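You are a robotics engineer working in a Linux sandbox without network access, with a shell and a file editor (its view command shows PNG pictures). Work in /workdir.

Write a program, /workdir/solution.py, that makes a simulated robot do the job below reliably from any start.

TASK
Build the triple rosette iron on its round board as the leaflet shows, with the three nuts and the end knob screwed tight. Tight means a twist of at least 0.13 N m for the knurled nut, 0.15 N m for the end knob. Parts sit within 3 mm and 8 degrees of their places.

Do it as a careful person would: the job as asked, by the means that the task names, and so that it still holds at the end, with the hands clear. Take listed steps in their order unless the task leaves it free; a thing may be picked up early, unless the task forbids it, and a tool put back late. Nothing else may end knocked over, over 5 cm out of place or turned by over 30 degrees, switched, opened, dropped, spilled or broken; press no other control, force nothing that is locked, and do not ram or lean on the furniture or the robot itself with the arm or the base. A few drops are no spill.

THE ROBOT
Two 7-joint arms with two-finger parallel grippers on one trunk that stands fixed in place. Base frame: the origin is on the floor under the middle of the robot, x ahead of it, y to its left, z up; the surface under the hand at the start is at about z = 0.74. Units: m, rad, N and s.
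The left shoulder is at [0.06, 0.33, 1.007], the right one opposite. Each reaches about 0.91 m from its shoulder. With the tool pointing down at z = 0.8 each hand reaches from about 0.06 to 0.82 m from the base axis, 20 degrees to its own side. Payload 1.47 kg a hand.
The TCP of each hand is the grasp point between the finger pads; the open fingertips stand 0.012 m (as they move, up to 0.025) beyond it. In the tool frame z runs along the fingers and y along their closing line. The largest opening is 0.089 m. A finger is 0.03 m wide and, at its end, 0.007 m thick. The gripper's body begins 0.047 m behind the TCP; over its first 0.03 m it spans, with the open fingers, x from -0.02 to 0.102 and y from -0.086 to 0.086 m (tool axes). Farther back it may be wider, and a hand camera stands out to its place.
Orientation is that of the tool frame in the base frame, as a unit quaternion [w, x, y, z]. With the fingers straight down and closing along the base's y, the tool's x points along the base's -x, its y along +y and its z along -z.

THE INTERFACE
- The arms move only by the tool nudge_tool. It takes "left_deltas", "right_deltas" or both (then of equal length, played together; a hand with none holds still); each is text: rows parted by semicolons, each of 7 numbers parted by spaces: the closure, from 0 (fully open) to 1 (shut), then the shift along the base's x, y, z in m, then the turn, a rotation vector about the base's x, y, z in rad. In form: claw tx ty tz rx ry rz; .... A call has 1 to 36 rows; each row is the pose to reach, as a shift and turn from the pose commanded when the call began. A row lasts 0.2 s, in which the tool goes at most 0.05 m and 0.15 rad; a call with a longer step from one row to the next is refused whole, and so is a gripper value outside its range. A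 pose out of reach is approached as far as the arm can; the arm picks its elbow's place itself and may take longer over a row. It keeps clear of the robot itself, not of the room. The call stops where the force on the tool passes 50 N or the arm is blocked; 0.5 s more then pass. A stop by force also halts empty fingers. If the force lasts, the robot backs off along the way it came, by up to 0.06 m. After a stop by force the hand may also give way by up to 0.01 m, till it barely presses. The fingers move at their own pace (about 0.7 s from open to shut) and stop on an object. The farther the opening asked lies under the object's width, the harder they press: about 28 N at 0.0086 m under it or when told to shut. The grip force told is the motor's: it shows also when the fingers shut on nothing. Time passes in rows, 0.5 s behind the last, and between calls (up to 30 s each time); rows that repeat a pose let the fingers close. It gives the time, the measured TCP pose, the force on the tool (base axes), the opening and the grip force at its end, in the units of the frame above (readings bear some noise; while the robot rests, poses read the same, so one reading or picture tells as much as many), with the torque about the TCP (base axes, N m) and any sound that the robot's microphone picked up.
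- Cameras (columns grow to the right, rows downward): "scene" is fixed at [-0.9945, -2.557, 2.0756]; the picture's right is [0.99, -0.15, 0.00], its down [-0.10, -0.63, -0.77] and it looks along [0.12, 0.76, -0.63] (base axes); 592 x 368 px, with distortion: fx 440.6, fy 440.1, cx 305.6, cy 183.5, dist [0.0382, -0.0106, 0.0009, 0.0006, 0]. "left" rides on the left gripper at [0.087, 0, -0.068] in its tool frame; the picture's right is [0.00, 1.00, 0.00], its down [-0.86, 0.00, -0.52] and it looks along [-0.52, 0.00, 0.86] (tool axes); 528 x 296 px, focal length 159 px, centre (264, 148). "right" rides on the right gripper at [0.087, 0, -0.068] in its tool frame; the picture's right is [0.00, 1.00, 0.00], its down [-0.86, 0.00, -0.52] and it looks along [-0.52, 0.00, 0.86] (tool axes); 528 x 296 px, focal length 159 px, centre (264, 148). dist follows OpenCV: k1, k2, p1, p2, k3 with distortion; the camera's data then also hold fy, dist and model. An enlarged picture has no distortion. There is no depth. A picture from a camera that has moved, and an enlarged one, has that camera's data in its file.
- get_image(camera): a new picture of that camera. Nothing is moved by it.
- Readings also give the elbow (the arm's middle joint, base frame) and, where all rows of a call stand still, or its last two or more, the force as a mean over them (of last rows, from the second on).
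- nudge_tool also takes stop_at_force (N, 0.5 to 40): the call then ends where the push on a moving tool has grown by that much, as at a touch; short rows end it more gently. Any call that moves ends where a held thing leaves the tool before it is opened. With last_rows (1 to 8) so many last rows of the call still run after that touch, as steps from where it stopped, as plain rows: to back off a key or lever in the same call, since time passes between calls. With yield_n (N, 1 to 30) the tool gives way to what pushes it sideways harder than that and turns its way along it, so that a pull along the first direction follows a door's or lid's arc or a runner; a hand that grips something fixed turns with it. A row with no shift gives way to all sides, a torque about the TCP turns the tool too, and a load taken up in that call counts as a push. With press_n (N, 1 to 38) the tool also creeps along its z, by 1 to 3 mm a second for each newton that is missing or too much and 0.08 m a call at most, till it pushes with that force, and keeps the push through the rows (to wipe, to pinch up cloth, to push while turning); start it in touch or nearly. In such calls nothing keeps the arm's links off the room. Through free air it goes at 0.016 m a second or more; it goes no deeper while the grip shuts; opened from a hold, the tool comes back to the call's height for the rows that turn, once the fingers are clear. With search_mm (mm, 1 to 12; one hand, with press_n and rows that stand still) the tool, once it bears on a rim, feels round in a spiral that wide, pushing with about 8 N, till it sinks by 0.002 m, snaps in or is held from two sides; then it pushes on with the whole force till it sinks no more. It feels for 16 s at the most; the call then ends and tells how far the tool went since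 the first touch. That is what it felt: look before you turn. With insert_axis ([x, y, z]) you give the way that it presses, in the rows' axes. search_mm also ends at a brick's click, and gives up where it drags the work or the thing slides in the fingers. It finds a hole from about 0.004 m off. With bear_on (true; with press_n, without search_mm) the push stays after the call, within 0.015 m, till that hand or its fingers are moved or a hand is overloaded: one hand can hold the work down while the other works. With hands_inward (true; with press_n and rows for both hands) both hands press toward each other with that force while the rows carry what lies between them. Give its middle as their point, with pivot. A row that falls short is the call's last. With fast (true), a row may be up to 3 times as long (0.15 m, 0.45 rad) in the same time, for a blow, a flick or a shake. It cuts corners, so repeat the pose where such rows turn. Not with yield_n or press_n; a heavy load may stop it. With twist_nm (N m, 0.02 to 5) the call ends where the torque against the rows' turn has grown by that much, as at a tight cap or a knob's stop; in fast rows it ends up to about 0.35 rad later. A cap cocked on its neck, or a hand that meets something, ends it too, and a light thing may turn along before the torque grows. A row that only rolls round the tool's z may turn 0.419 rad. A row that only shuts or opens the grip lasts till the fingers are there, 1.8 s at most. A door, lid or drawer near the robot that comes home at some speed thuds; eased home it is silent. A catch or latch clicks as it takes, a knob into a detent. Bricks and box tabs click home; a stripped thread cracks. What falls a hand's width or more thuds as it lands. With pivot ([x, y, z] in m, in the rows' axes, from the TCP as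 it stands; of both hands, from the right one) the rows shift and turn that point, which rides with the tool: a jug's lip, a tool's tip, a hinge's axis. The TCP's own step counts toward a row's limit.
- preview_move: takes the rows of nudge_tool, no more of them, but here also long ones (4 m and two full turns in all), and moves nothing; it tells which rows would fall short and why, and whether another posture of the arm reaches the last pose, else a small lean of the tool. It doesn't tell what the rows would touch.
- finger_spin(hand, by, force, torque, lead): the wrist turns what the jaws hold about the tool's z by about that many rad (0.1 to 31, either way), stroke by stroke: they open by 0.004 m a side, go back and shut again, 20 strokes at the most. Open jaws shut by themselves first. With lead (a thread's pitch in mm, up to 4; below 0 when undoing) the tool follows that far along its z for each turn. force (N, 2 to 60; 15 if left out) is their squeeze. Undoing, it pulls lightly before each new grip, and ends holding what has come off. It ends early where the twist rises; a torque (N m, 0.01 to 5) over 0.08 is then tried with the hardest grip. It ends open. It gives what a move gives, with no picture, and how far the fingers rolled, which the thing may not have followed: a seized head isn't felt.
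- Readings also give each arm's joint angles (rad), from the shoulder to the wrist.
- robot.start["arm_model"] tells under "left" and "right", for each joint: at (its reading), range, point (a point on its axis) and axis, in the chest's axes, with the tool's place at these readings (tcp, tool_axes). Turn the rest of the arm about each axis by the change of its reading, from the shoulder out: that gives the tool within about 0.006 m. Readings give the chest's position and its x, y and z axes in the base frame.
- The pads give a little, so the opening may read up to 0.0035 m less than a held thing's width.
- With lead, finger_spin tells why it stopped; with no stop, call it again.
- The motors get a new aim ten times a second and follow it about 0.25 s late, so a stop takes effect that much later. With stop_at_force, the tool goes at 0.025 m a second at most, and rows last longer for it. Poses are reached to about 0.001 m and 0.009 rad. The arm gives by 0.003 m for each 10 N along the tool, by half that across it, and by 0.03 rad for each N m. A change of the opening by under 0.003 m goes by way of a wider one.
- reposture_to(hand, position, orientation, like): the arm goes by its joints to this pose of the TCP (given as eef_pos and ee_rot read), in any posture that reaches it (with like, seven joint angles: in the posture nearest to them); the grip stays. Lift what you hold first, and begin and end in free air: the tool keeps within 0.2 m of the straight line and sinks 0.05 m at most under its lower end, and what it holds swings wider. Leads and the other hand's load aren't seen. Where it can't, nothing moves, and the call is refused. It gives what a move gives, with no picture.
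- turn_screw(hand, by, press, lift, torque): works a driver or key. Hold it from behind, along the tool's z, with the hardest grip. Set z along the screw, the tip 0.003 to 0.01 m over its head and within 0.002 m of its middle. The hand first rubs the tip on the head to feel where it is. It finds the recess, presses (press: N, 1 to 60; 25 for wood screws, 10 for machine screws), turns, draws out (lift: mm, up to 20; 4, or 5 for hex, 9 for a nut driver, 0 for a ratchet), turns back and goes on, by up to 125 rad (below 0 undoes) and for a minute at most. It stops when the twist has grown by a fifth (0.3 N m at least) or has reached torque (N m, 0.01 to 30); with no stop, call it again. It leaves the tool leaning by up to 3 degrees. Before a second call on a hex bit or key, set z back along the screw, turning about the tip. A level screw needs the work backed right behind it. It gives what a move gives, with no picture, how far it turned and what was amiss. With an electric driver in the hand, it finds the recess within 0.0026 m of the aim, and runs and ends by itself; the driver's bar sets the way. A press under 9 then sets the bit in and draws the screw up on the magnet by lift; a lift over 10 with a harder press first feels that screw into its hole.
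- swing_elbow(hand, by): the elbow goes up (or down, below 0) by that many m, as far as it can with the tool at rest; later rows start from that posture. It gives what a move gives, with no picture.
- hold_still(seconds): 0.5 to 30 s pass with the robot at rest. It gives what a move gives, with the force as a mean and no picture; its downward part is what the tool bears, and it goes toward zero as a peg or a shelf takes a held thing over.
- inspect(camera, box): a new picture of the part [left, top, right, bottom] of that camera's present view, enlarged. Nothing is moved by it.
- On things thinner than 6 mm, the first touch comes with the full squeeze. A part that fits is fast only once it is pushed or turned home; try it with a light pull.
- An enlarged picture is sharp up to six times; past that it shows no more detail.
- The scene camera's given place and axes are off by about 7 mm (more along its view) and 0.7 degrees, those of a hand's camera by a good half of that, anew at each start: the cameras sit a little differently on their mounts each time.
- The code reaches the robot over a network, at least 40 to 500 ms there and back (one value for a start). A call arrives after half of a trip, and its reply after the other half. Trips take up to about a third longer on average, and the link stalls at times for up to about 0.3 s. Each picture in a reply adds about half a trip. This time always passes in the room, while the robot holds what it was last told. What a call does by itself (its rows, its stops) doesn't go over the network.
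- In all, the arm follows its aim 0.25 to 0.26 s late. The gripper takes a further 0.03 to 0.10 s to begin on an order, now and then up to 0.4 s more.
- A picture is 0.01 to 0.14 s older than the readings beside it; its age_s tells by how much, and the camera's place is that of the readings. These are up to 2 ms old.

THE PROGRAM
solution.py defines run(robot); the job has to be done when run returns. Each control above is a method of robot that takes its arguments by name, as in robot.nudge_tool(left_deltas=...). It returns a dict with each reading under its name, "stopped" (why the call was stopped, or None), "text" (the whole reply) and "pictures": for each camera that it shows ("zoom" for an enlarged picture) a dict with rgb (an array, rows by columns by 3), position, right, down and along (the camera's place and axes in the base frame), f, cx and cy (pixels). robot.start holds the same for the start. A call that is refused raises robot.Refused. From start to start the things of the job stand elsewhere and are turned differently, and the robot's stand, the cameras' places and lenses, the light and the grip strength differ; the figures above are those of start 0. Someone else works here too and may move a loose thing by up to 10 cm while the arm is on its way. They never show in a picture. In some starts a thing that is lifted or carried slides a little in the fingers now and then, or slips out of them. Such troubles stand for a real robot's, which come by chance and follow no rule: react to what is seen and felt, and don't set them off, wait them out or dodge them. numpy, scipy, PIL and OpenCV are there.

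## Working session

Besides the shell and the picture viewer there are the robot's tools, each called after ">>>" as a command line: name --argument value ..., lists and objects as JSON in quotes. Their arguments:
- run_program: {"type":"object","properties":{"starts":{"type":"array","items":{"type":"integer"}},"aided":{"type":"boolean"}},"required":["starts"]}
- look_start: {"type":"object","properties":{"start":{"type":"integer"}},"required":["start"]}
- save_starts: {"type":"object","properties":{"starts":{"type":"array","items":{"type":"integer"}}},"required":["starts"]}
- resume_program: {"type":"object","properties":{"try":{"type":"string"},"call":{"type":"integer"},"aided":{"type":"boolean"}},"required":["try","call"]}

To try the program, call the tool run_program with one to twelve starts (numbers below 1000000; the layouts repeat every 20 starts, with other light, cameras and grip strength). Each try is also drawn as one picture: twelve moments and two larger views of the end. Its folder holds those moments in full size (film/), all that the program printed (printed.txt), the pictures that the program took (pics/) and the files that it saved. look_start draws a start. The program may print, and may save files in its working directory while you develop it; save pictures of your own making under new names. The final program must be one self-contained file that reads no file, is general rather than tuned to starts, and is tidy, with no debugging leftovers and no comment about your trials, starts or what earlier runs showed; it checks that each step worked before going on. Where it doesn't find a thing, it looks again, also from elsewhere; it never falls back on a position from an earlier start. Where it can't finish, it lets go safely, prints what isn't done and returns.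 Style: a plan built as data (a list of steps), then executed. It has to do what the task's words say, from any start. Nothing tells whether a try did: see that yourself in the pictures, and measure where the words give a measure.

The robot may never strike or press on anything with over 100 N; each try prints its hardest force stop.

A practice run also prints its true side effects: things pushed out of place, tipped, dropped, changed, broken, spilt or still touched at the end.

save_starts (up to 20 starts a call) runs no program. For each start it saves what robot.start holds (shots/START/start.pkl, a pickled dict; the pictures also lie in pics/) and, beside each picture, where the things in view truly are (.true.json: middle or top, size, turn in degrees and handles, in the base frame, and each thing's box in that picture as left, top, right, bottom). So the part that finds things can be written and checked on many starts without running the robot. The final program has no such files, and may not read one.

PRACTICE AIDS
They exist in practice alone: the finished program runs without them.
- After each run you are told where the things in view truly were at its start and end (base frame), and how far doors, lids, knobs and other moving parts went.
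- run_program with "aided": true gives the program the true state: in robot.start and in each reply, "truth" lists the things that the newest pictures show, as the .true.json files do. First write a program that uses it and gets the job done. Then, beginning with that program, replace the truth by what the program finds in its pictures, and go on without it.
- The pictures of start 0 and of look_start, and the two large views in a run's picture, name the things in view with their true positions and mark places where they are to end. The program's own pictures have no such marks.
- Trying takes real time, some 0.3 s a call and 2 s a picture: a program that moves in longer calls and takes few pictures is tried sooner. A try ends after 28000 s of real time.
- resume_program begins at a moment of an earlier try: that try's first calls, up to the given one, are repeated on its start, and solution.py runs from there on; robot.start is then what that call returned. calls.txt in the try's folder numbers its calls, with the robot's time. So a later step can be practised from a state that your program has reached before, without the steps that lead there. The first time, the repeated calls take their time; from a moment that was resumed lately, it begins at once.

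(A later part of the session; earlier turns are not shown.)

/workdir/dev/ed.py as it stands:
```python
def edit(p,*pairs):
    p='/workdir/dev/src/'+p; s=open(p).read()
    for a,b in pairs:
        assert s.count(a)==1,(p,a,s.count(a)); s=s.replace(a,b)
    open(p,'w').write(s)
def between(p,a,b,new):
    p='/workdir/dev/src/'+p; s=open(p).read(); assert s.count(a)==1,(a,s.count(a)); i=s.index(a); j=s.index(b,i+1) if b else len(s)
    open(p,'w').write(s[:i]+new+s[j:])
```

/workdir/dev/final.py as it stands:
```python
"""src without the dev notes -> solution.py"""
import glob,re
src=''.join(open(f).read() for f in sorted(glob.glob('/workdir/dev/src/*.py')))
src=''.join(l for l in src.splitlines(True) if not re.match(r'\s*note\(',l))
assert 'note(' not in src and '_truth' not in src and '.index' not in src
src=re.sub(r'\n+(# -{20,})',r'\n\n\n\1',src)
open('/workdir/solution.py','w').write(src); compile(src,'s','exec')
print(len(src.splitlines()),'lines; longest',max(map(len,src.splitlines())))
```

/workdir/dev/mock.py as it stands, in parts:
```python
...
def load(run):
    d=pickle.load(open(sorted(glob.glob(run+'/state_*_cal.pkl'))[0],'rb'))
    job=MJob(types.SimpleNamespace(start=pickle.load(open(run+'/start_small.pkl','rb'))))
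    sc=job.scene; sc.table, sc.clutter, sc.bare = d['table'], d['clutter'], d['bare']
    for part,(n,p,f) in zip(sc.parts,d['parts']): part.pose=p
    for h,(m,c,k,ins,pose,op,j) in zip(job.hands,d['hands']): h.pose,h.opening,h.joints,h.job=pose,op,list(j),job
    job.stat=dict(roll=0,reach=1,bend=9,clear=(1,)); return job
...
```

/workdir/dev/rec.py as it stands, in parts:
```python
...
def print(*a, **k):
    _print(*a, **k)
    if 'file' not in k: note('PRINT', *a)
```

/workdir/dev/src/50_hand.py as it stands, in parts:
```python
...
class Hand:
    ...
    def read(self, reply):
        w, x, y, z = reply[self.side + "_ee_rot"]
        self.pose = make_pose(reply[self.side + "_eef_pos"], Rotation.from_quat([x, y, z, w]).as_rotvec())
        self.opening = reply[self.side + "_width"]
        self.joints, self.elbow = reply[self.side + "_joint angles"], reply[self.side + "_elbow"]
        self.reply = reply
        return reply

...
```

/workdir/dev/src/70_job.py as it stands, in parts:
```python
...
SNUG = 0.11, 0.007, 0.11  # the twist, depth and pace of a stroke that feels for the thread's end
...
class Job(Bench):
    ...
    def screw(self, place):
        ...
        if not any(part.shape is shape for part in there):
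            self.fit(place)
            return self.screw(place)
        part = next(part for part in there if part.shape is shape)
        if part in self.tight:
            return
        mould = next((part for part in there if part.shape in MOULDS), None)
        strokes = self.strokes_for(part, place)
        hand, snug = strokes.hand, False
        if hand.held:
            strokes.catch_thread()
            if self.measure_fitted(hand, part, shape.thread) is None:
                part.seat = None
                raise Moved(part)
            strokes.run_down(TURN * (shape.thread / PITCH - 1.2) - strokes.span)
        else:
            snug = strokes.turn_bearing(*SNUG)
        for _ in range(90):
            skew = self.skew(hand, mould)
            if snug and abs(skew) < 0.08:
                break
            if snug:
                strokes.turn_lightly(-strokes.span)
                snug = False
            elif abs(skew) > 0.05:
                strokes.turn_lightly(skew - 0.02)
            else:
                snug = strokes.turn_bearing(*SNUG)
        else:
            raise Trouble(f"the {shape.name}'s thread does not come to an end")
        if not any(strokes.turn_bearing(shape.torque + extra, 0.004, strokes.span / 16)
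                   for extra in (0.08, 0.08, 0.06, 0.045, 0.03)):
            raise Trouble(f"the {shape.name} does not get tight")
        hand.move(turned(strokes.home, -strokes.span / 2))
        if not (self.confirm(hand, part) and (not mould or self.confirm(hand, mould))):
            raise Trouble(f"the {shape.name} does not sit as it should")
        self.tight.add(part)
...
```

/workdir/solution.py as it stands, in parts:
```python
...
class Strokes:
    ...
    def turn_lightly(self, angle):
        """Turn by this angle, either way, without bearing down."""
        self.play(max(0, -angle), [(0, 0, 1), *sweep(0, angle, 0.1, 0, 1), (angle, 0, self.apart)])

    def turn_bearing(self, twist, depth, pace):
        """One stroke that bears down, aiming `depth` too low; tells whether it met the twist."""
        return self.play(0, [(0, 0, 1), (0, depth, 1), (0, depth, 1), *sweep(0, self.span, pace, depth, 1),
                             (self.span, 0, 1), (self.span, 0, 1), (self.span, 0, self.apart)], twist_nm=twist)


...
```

View /workdir/dev/t2.png

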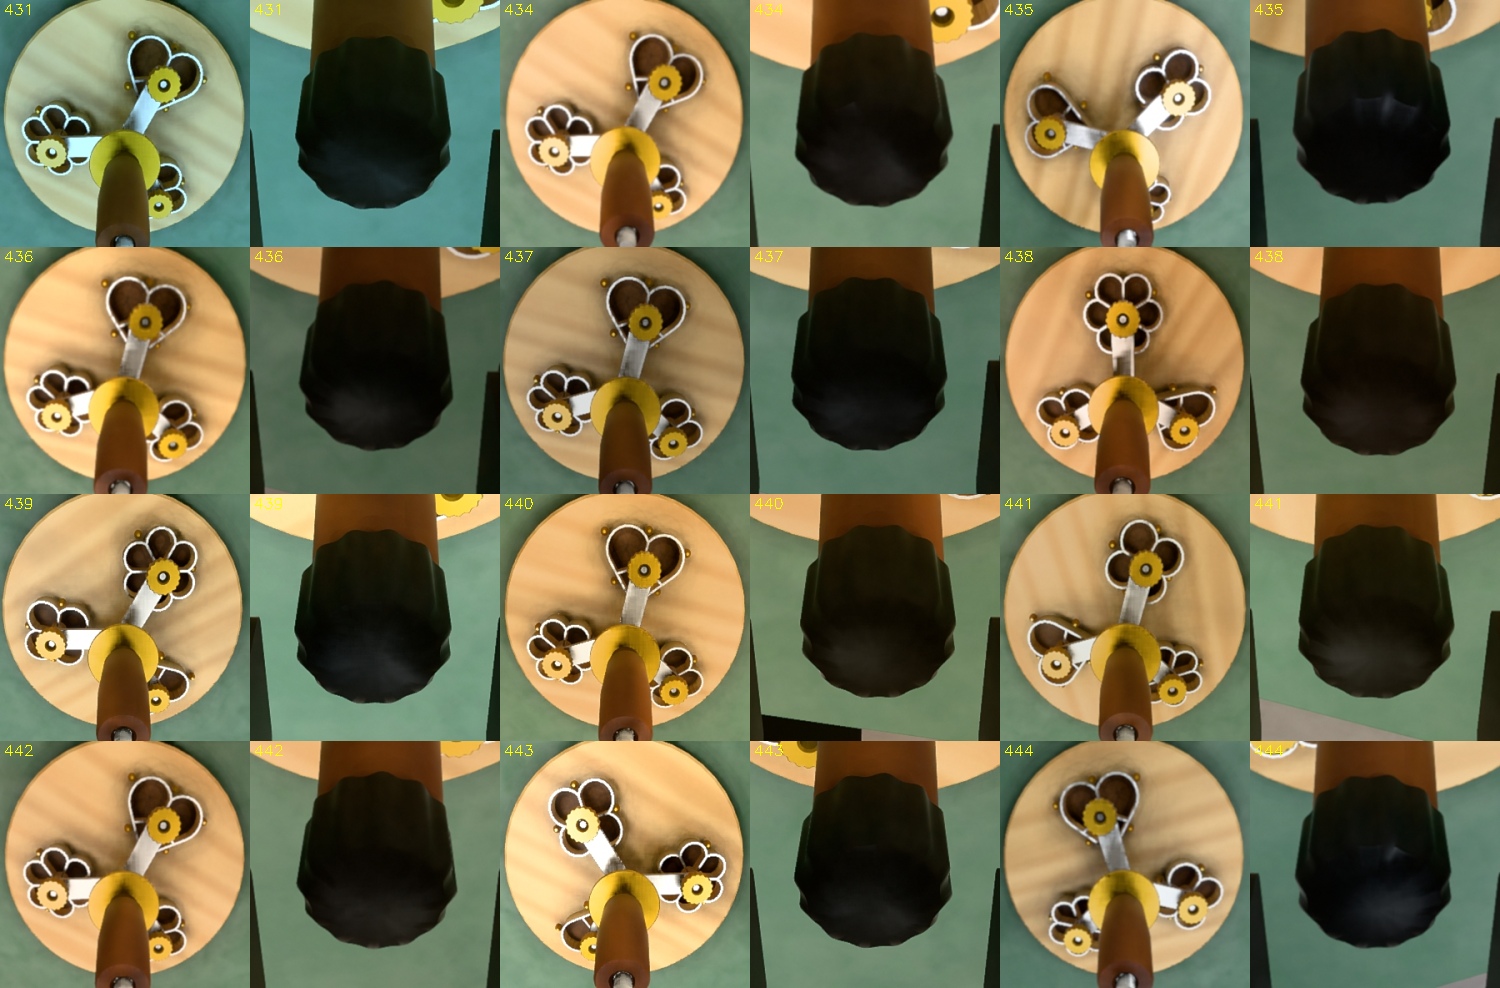

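View /workdir/dev/t.png

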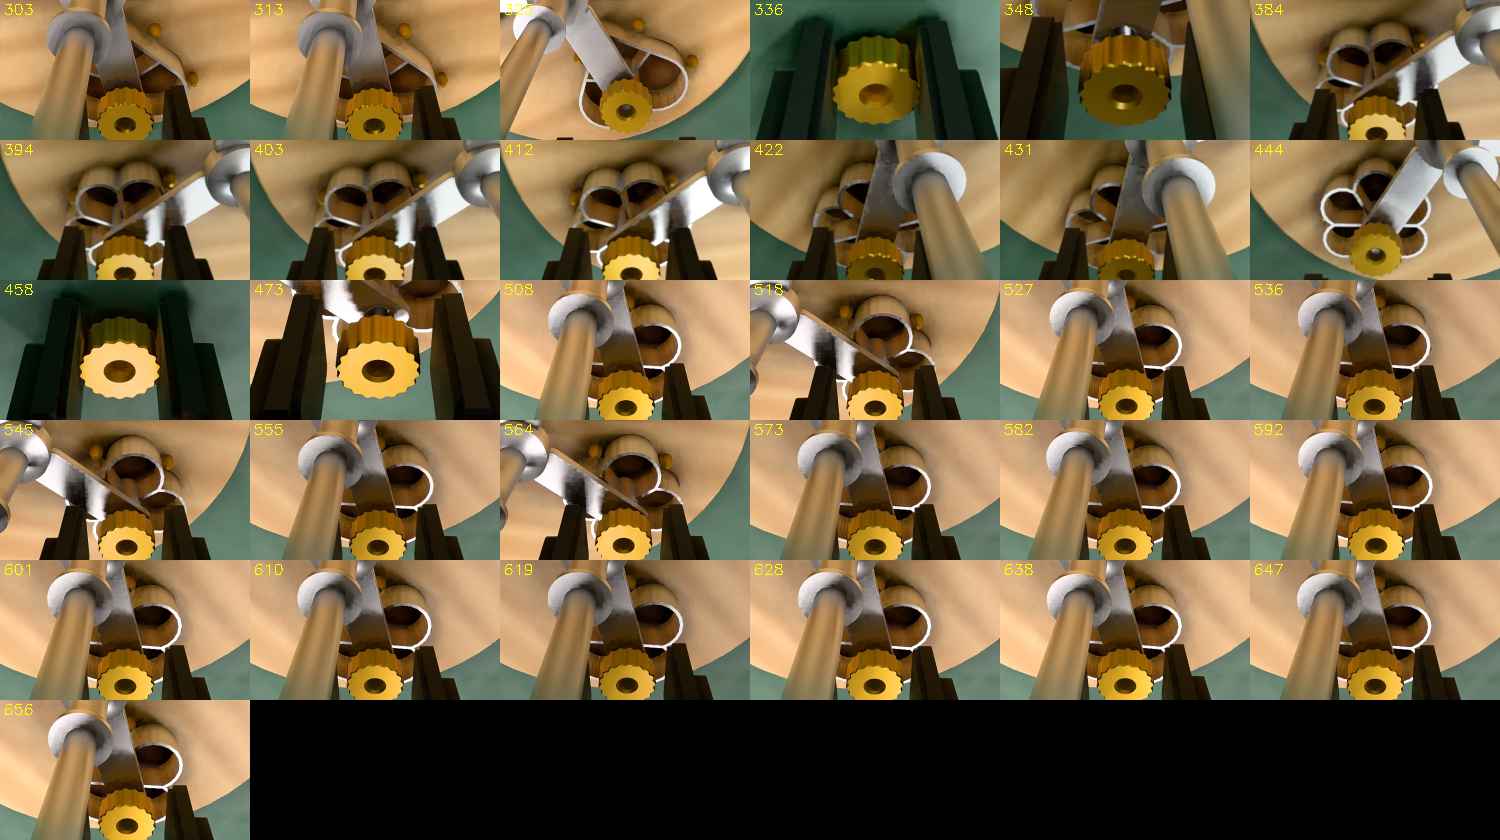

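```bash
cd /workdir/dev; cat > z3.py <<'E'
import sys,glob,json,numpy as np
d=sys.argv[1]; lo,hi=int(sys.argv[2]),int(sys.argv[3])
fs=sorted(glob.glob(f'/workdir/runs/{d}/pics/*_zoom.json'),key=lambda f:int(f.split('/')[-1].split('_')[0]))
out=[]
for f in fs:
    n=int(f.split('/')[-1].split('_')[0])
    if lo<=n<=hi:
        j=json.load(open(f)); out.append(f"{n}:{np.arctan2(j['right'][1],j['right'][0]):.2f}")
print(' '.join(out))
E
python z3.py 040_start444 470 672; python z3.py 040_start444 348 445; sed -n 1,60p util.py; cat > z4.py <<'E'
import sys,glob,json,cv2,numpy as np
rows=[]
for d in ('431','434','439'):
    fs=sorted(glob.glob(f'/workdir/runs/040_start{d}/pics/*_zoom.png'),key=lambda f:int(f.split('/')[-1].split('_')[0]))
    F=[json.load(open(f[:-3]+'json'))['f'] for f in fs]
    i=28
    while i<len(fs)-3:
        if max(F[i:i+3])<300:
            ims=[]
            for f in [fs[k] for k in (i-2,i-1,i,i+1,i+3,i+4)]:
                im=cv2.resize(cv2.imread(f),(250,140),interpolation=cv2.INTER_AREA); cv2.putText(im,d+' '+f.split('/')[-1][:-9],(3,14),0,0.5,(0,255,255),1); ims.append(im)
            rows.append(np.hstack(ims)); i+=5
        i+=1
fs=sorted(glob.glob(f'/workdir/runs/040_start435/pics/*_zoom.png'),key=lambda f:int(f.split('/')[-1].split('_')[0]))
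for a in (-22,-16):
    ims=[]
    for f in fs[a:a+6]:
        im=cv2.resize(cv2.imread(f),(250,140),interpolation=cv2.INTER_AREA); cv2.putText(im,'435 '+f.split('/')[-1][:-9],(3,14),0,0.5,(0,255,255),1); ims.append(im)
    rows.append(np.hstack(ims))
cv2.imwrite('t.png',np.vstack(rows))
E
python z4.py
```

```text
473:-1.53 502:-1.53 505:-0.87 508:-0.88 512:-0.87 515:-1.52 518:-1.54 521:-0.87 524:-0.87 527:-0.88 530:-0.87 533:-0.86 536:-0.87 539:-1.53 542:-0.87 545:-1.53 549:-0.87 552:-0.88 555:-0.87 558:-1.53 561:-0.87 564:-1.53 567:-0.87 570:-0.87 573:-0.88 576:-0.87 579:-0.87 582:-0.88 585:-0.87 589:-0.87 592:-0.87 595:-0.87 598:-0.87 601:-0.87 604:-0.88 607:-0.87 610:-0.87 613:-0.86 616:-0.87 619:-0.88 622:-0.87 625:-0.87 628:-0.87 631:-0.87 634:-0.87 638:-0.88 641:-0.87 644:-0.87 647:-0.88 650:-0.87 653:-0.87 656:-0.87 660:-1.33 668:-1.20 670:-1.20
348:-2.57 378:-2.56 381:-1.91 384:-1.91 387:-1.90 390:-1.91 394:-1.90 397:-1.90 400:-1.91 403:-1.90 406:-1.91 409:-2.56 412:-1.90 415:-2.57 418:-2.56 422:-2.56 425:-2.57 428:-2.56 431:-2.57 435:-2.29 441:-2.23 444:-2.23
import sys,pickle,types,json,glob,os
sys.path.insert(0,'/workdir/dev')
import numpy as np
np.set_printoptions(suppress=True,linewidth=170,precision=3)
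S=types.ModuleType('S'); sys.modules['S']=S; exec(compile(''.join(open(f).read() for f in sorted(glob.glob('/workdir/dev/%s/*.py'%os.environ.get('SRC','src')))),'src','exec'),S.__dict__)
globals().update({k:v for k,v in S.__dict__.items() if not k.startswith('__')})
def mkview(d,mount=None):
    h=types.SimpleNamespace(pose=d['pose'],opening=d['opening'],mount=d['mount'] if mount is None else mount,side=d['side'],gains=d.get('gains',np.ones(3,np.float32))); v=View(d['picture'],h); v.t=d.get('t'); return v
def records(run):
    out=[]
    for name in sorted(glob.glob(f'{run}/views*.pkl')):
        with open(name,'rb') as f:
            while True:
                try: out.append(pickle.load(f))
                except EOFError: break
    return out
def views(run): return [mkview(d) for d in records(run)]
def truth(start):
    T={}
    for c in('scene','right','left'):
        for t in json.load(open(f'/workdir/shots/{start%20}/pics/000_{c}.true.json'))['things']: T[(t['name'],tuple(t['centre']))]=t
    return list(T.values())
NAMES={'rosette board':BOARD,'heart batter mould':HEART,'flower batter mould':FLOWER,'clover batter mould':CLOVER,'three-armed stem':STEM,'knurled nut':NUT,'heat guard':GUARD,'wooden grip':GRIP,'end knob':KNOB}
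def draw(v,items,text='',k=1):
    im=cv2.resize(v.rgb[...,::-1],None,fx=k,fy=k,interpolation=cv2.INTER_CUBIC).copy()
    for shape,pose in items:
        px=v.project(apply(pose,shape.edges(v,pose)[:,:3])); ok=v.shows(px[None])[0]
        for p,o in zip(px,ok): cv2.circle(im,(int(p[0]*k*16-8),int(p[1]*k*16-8)),14,(0,0,255) if o else (255,0,0),-1,cv2.LINE_AA,4)
    cv2.putText(im,text,(3,14),0,.45,(0,255,255),1); return im
def tile(ims,cols=3,out='/workdir/dev/t.png',k=1):
    ims=[cv2.resize(i,None,fx=k,fy=k,interpolation=cv2.INTER_AREA) for i in ims]
    while len(ims)%cols: ims.append(ims[0]*0)
    cv2.imwrite(out,np.vstack([np.hstack(ims[i:i+cols]) for i in range(0,len(ims),cols)]))

def start_picture(run,side):
    p=dict(pickle.load(open(run+'/start_small.pkl','rb'))['pictures'][side]); p['rgb']=cv2.imread(f'{run}/pics/000_{side}.png')[...,::-1].copy(); return p
```

View /workdir/dev/t.png

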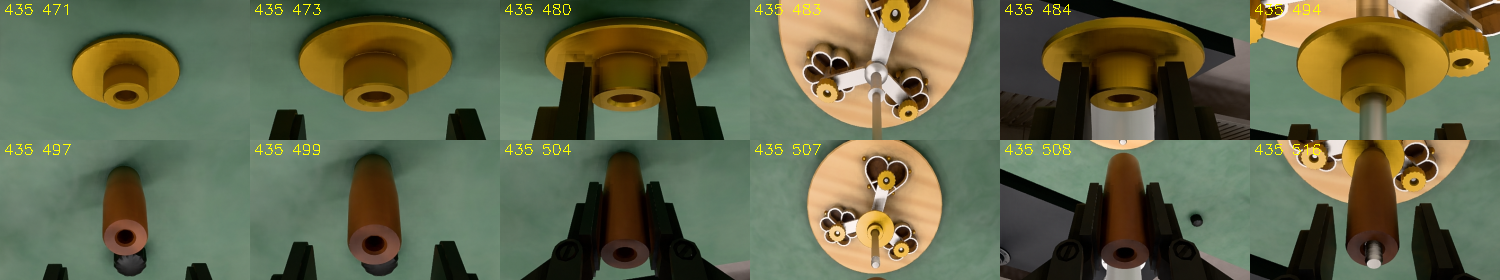

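```bash
cd /workdir/dev; python - <<'E'
import glob,json
for d in ('444',):
    for n in (690,692,694,696): print(n,json.load(open(f'/workdir/runs/040_start{d}/pics/{n}_zoom.json'))['f'])
E
sed -i 's/max(F\[i:i+3\])<300/max(F[i:i+3])<420/; /^fs=sorted(glob.glob(f.\/workdir\/runs\/040_start435/,/^    rows.append/d' z4.py; python - <<'E'
import glob,json
for d in ('431','434','439'):
    fs=sorted(glob.glob(f'/workdir/runs/040_start{d}/pics/*_zoom.json'),key=lambda f:int(f.split('/')[-1].split('_')[0]))
    J=[json.load(open(f)) for f in fs]
    print(d,[(f.split('/')[-1][:-10],int(j['f']),round(j['position'][2],2)) for f,j in list(zip(fs,J))[26:] if j['f']<480 and j['position'][2]>1.0])
E
cat > z5.py <<'E'
import glob,json,numpy as np
for d in sorted(glob.glob('/workdir/runs/03[678]_*')+glob.glob('/workdir/runs/04*')):
    fs=sorted(glob.glob(f'{d}/pics/*_zoom.json'),key=lambda f:int(f.split('/')[-1].split('_')[0]))
    if not fs: continue
    J=[json.load(open(f)) for f in fs]; P=np.array([j['position'] for j in J])
    same=np.linalg.norm(np.diff(P,axis=0),axis=1)<0.004
    best=c=0
    for s in same: c=c+1 if s else 0; best=max(best,c)
    print(d[-12:-9],d[-3:],len(fs),best+1,end=' | ')
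E
python z5.py
```

```text
690 332.5
692 330.8
694 330.8
696 722.2
431 [('167', 423, 1.04), ('168', 478, 1.04), ('188', 345, 1.08), ('190', 345, 1.08), ('192', 344, 1.08), ('489', 474, 1.09), ('523', 423, 1.11), ('560', 419, 1.05)]
434 [('138', 307, 1.08), ('141', 308, 1.08), ('143', 309, 1.08), ('197', 404, 1.04), ('198', 447, 1.04), ('633', 456, 1.09), ('654', 465, 1.11), ('655', 391, 1.11), ('695', 333, 1.08), ('697', 335, 1.08), ('699', 335, 1.08), ('724', 335, 1.08), ('726', 335, 1.08), ('728', 335, 1.08), ('749', 335, 1.08), ('751', 333, 1.08), ('753', 335, 1.08), ('772', 400, 1.05)]
439 [('163', 418, 1.04), ('165', 474, 1.04), ('292', 353, 1.08), ('294', 350, 1.08), ('296', 353, 1.08), ('501', 447, 1.0), ('525', 408, 1.11), ('547', 415, 1.05)]
036 400 152 8 | 036 401 156 15 | 036 402 149 9 | 036 403 207 24 | 036 404 167 5 | 036 405 154 7 | 036 406 149 12 | 036 407 157 10 | 036 408 126 6 | 036 409 134 6 | 036 410 164 19 | 036 411 124 7 | 037 412 133 8 | 037 413 221 6 | 037 414 152 6 | 037 415 159 9 | 037 416 204 7 | 037 417 160 7 | 037 418 138 4 | 037 419 164 7 | 037 420 127 8 | 037 421 189 38 | 037 422 187 7 | 037 423 160 8 | 038 424 124 8 | 038 425 164 9 | 038 426 150 6 | 038 427 174 13 | 038 428 123 7 | 038 429 122 7 | 038 430 171 22 | 038 431 336 2 | 038 432 211 6 | 038 433 157 6 | 040 431 133 6 | 040 434 200 32 | 040 435 129 9 | 040 436 132 7 | 040 437 141 8 | 040 438 143 4 | 040 439 131 8 | 040 440 131 6 | 040 441 143 6 | 040 442 134 9 | 040 443 144 18 | 040 444 202 30 | 
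```

```bash
cd /workdir/dev; cat > z4.py <<'E'
import sys,glob,json,cv2,numpy as np
ims=[]
for d,lo,hi in (('431',188,None),('434',138,None),('439',292,None),('434',695,773)):
    fs=sorted(glob.glob(f'/workdir/runs/040_start{d}/pics/*_zoom.png'),key=lambda f:int(f.split('/')[-1].split('_')[0]))
    N=[int(f.split('/')[-1].split('_')[0]) for f in fs]; i=N.index(lo)
    ks=[i-2,i-1,i,i+1,i+3,i+4] if hi is None else list(range(i-2,N.index(hi)+1))
    for k in ks:
        im=cv2.resize(cv2.imread(fs[k]),(250,140),interpolation=cv2.INTER_AREA); cv2.putText(im,f'{d} {N[k]}',(3,14),0,0.5,(0,255,255),1); ims.append(im)
while len(ims)%6: ims.append(0*ims[0])
cv2.imwrite('t.png',np.vstack([np.hstack(ims[i:i+6]) for i in range(0,len(ims),6)]))
E
python z4.py; python - <<'E'
import re
L=open('/workdir/runs/037_start421/log.txt').read().splitlines()
idx=[i for i,l in enumerate(L) if 'fitted' in l and 'mould' in l]
print(len(idx)); print(L[idx[5]][:200]); print(L[idx[5]+1][:250])
out=[]
for i in idx: out.append(L[i].split()[-1][:5]+('/'+L[i+1].split('play')[1].split()[0] if 'play' in L[i+1] else '|'))
print(' '.join(out))
E
```

```text
91
[213 494s] fitted 67 heart mould 0.181 [ 0.0214 -1.8987  1.5819] 2.98
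[215 500s] play 13 {'twist_nm': 0.11} [ 0.5835 -0.1257  0.8198] 0.6651 0.01 0.0313 0.1  
-0.31| 0.393| -0.04| 4.804/13 5.139/13 2.98/13 2.886/13 0.346/13 7.669/13 15.56/13 3.542/13 0.120/23 -3.01| -2.21/4 -0.04/13 0.373/13 0.647/13 0.610/13 2.046/13 2.892/13 3.412/13 3.892/13 5.453/23 3.252| 3.903/13 4.016/4 4.504/4 4.394/4 4.256/4 4.571/4 4.692/4 5.129/4 5.320/4 5.291/4 4.311/4 4.282/4 4.428/4 4.641/4 4.179/4 4.581/4 5.691/4 5.840/4 5.294/4 5.389/4 5.490/4 5.369/4 5.423/4 4.871/4 4.742/4 4.081/4 4.803/4 5.159/4 5.002/4 5.248/4 6.318/4 5.514/4 5.633/4 6.597/4 6.667/4 4.499/4 4.439/4 4.466/4 4.632/4 3.683/13 4.175/4 5.297/4 5.453/4 3.922/13 3.893/13 3.828/13 4.172/4 4.517/4 4.265/4 4.790/4 4.564/4 4.257/4 4.356/4 4.814/4 4.088/4 4.106/4 4.295/4 4.393/4 4.889/4 4.904/4 4.747/4 4.551/4 2.769/13 3.799/13 3.859/13 4.796/23 3.853|
```

View /workdir/dev/t.png

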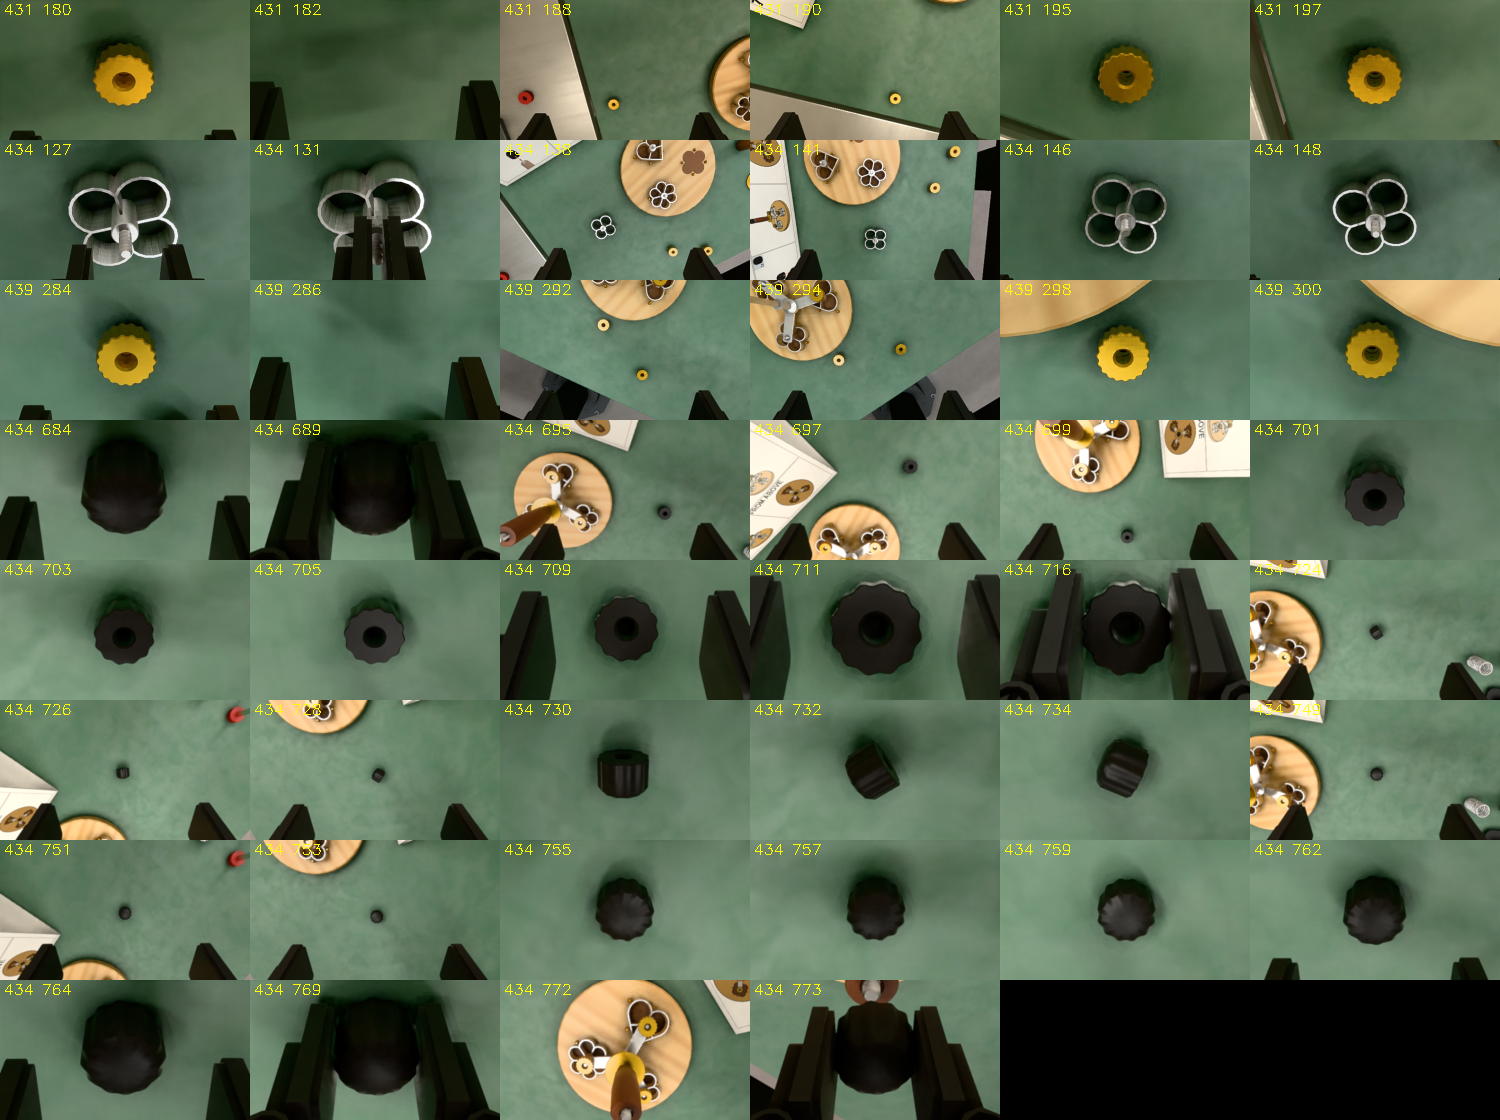

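```bash
cd /workdir/dev; cat > z6.py <<'E'
import glob,numpy as np
rows=[]
for f in sorted(glob.glob('/workdir/runs/03[578]_*/log.txt')):
    L=open(f).read().splitlines()
    for i in range(len(L)-2):
        if 'fitted' in L[i] and 'mould' in L[i] and ' play ' in L[i+1] and 'fitted' in L[i+2] and 'mould' in L[i+2]:
            q=[float(L[k].split('mould')[1].split()[0]) for k in (i,i+2)]
            if min(q)<=0.28: continue
            a,b=[np.radians(float(L[k].split()[-1]))-0.02 for k in (i,i+2)]
            n=int(L[i+1].split(' play ')[1].split()[0]); bearing='twist' in L[i+1]
            rows.append((a,b,bearing,n,['heart' in L[i],'flower' in L[i],'clover' in L[i]].index(True)))
R=np.array(rows); print(len(R))
Lt=R[R[:,2]==0]
for lo,hi in [(-1,-.3),(-.3,-.2),(-.2,-.15),(-.15,-.1),(-.1,-.075),(-.075,-.05),(.05,.075),(.075,.1),(.1,.15),(.15,.2),(.2,1)]:
    m=(Lt[:,0]>=lo)&(Lt[:,0]<hi)
    if m.any(): print(f'light {lo:.3f}..{hi:.3f} n={m.sum()} cmd {np.median(Lt[m,0]-0.02):.3f} after pct',np.percentile(Lt[m,1],[10,50,90]).round(3),'ok %.2f'%(abs(Lt[m,1])<0.05).mean(), np.bincount(Lt[m,4].astype(int),minlength=3))
B=R[R[:,2]==1]
print('bearing',len(B),'change',np.percentile(B[:,1]-B[:,0],[2,10,25,50,75,90,98]).round(3))
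for k in range(3): m=B[:,4]==k; print(k,m.sum(),np.percentile(B[m,1]-B[m,0],[2,10,25,50,75,90,98]).round(3))
E
python z6.py
```

```text
765
light -0.200..-0.150 n=13 cmd -0.191 after pct [-0.139 -0.059  0.017] ok 0.38 [12  0  1]
light -0.150..-0.100 n=31 cmd -0.135 after pct [-0.115 -0.086 -0.035] ok 0.26 [10 13  8]
light -0.100..-0.075 n=52 cmd -0.102 after pct [-0.086 -0.07  -0.026] ok 0.23 [12 17 23]
light -0.075..-0.050 n=166 cmd -0.080 after pct [-0.069 -0.049 -0.02 ] ok 0.52 [44 60 62]
light 0.050..0.075 n=49 cmd 0.040 after pct [0.052 0.06  0.074] ok 0.06 [ 1  0 48]
light 0.075..0.100 n=9 cmd 0.059 after pct [0.057 0.076 0.095] ok 0.11 [0 0 9]
light 0.100..0.150 n=1 cmd 0.081 after pct [-0.016 -0.016 -0.016] ok 1.00 [1 0 0]
bearing 444 change [-0.04  -0.018 -0.01   0.001  0.01   0.019  0.031]
0 134 [-0.052 -0.029 -0.017 -0.007  0.007  0.019  0.029]
1 157 [-0.027 -0.016 -0.009  0.001  0.009  0.022  0.032]
2 153 [-0.014 -0.007 -0.001  0.003  0.011  0.018  0.027]
```

```bash
cd /workdir/dev; python - <<'E'
from ed import *
edit('70_job.py',
("        hand, snug = strokes.hand, False\n","        hand, snug, backlash = strokes.hand, False, 0.0\n"),
('''                strokes.turn_lightly(skew - 0.02)
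            else:
                snug = strokes.turn_bearing(*SNUG)
''','''                # A small turn may not carry the mould along, so each further one is longer.
                backlash = np.clip(backlash * (backlash * skew > 0) + skew / 3, -0.1, 0.1)
                strokes.turn_lightly(skew - 0.02 + backlash)
            else:
                snug, backlash = strokes.turn_bearing(*SNUG), 0.0
'''))
E
python final.py; diff solution_039.py ../solution.py; timeout 200 python mock.py 0 0 0 | tail -1; cp ../solution.py solution_041.py
```

```text
1944 lines; longest 123
1848c1848
<         hand, snug = strokes.hand, False
---
>         hand, snug, backlash = strokes.hand, False, 0.0
1865c1865,1867
<                 strokes.turn_lightly(skew - 0.02)
---
>                 # A small turn may not carry the mould along, so each further one is longer.
>                 backlash = np.clip(backlash * (backlash * skew > 0) + skew / 3, -0.1, 0.1)
>                 strokes.turn_lightly(skew - 0.02 + backlash)
1867c1869
<                 snug = strokes.turn_bearing(*SNUG)
---
>                 snug, backlash = strokes.turn_bearing(*SNUG), 0.0
0 ok heal flol clol ster nutl nutr nutl hear.55 wool endr | roll 2.70 reach 0.028 bend 0.32 (np.float64(0.0115), np.float64(0.022), "tighten the clover mould's nut", array([ 0.554, -0.031,  0.86 ])) cpu 24 
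```

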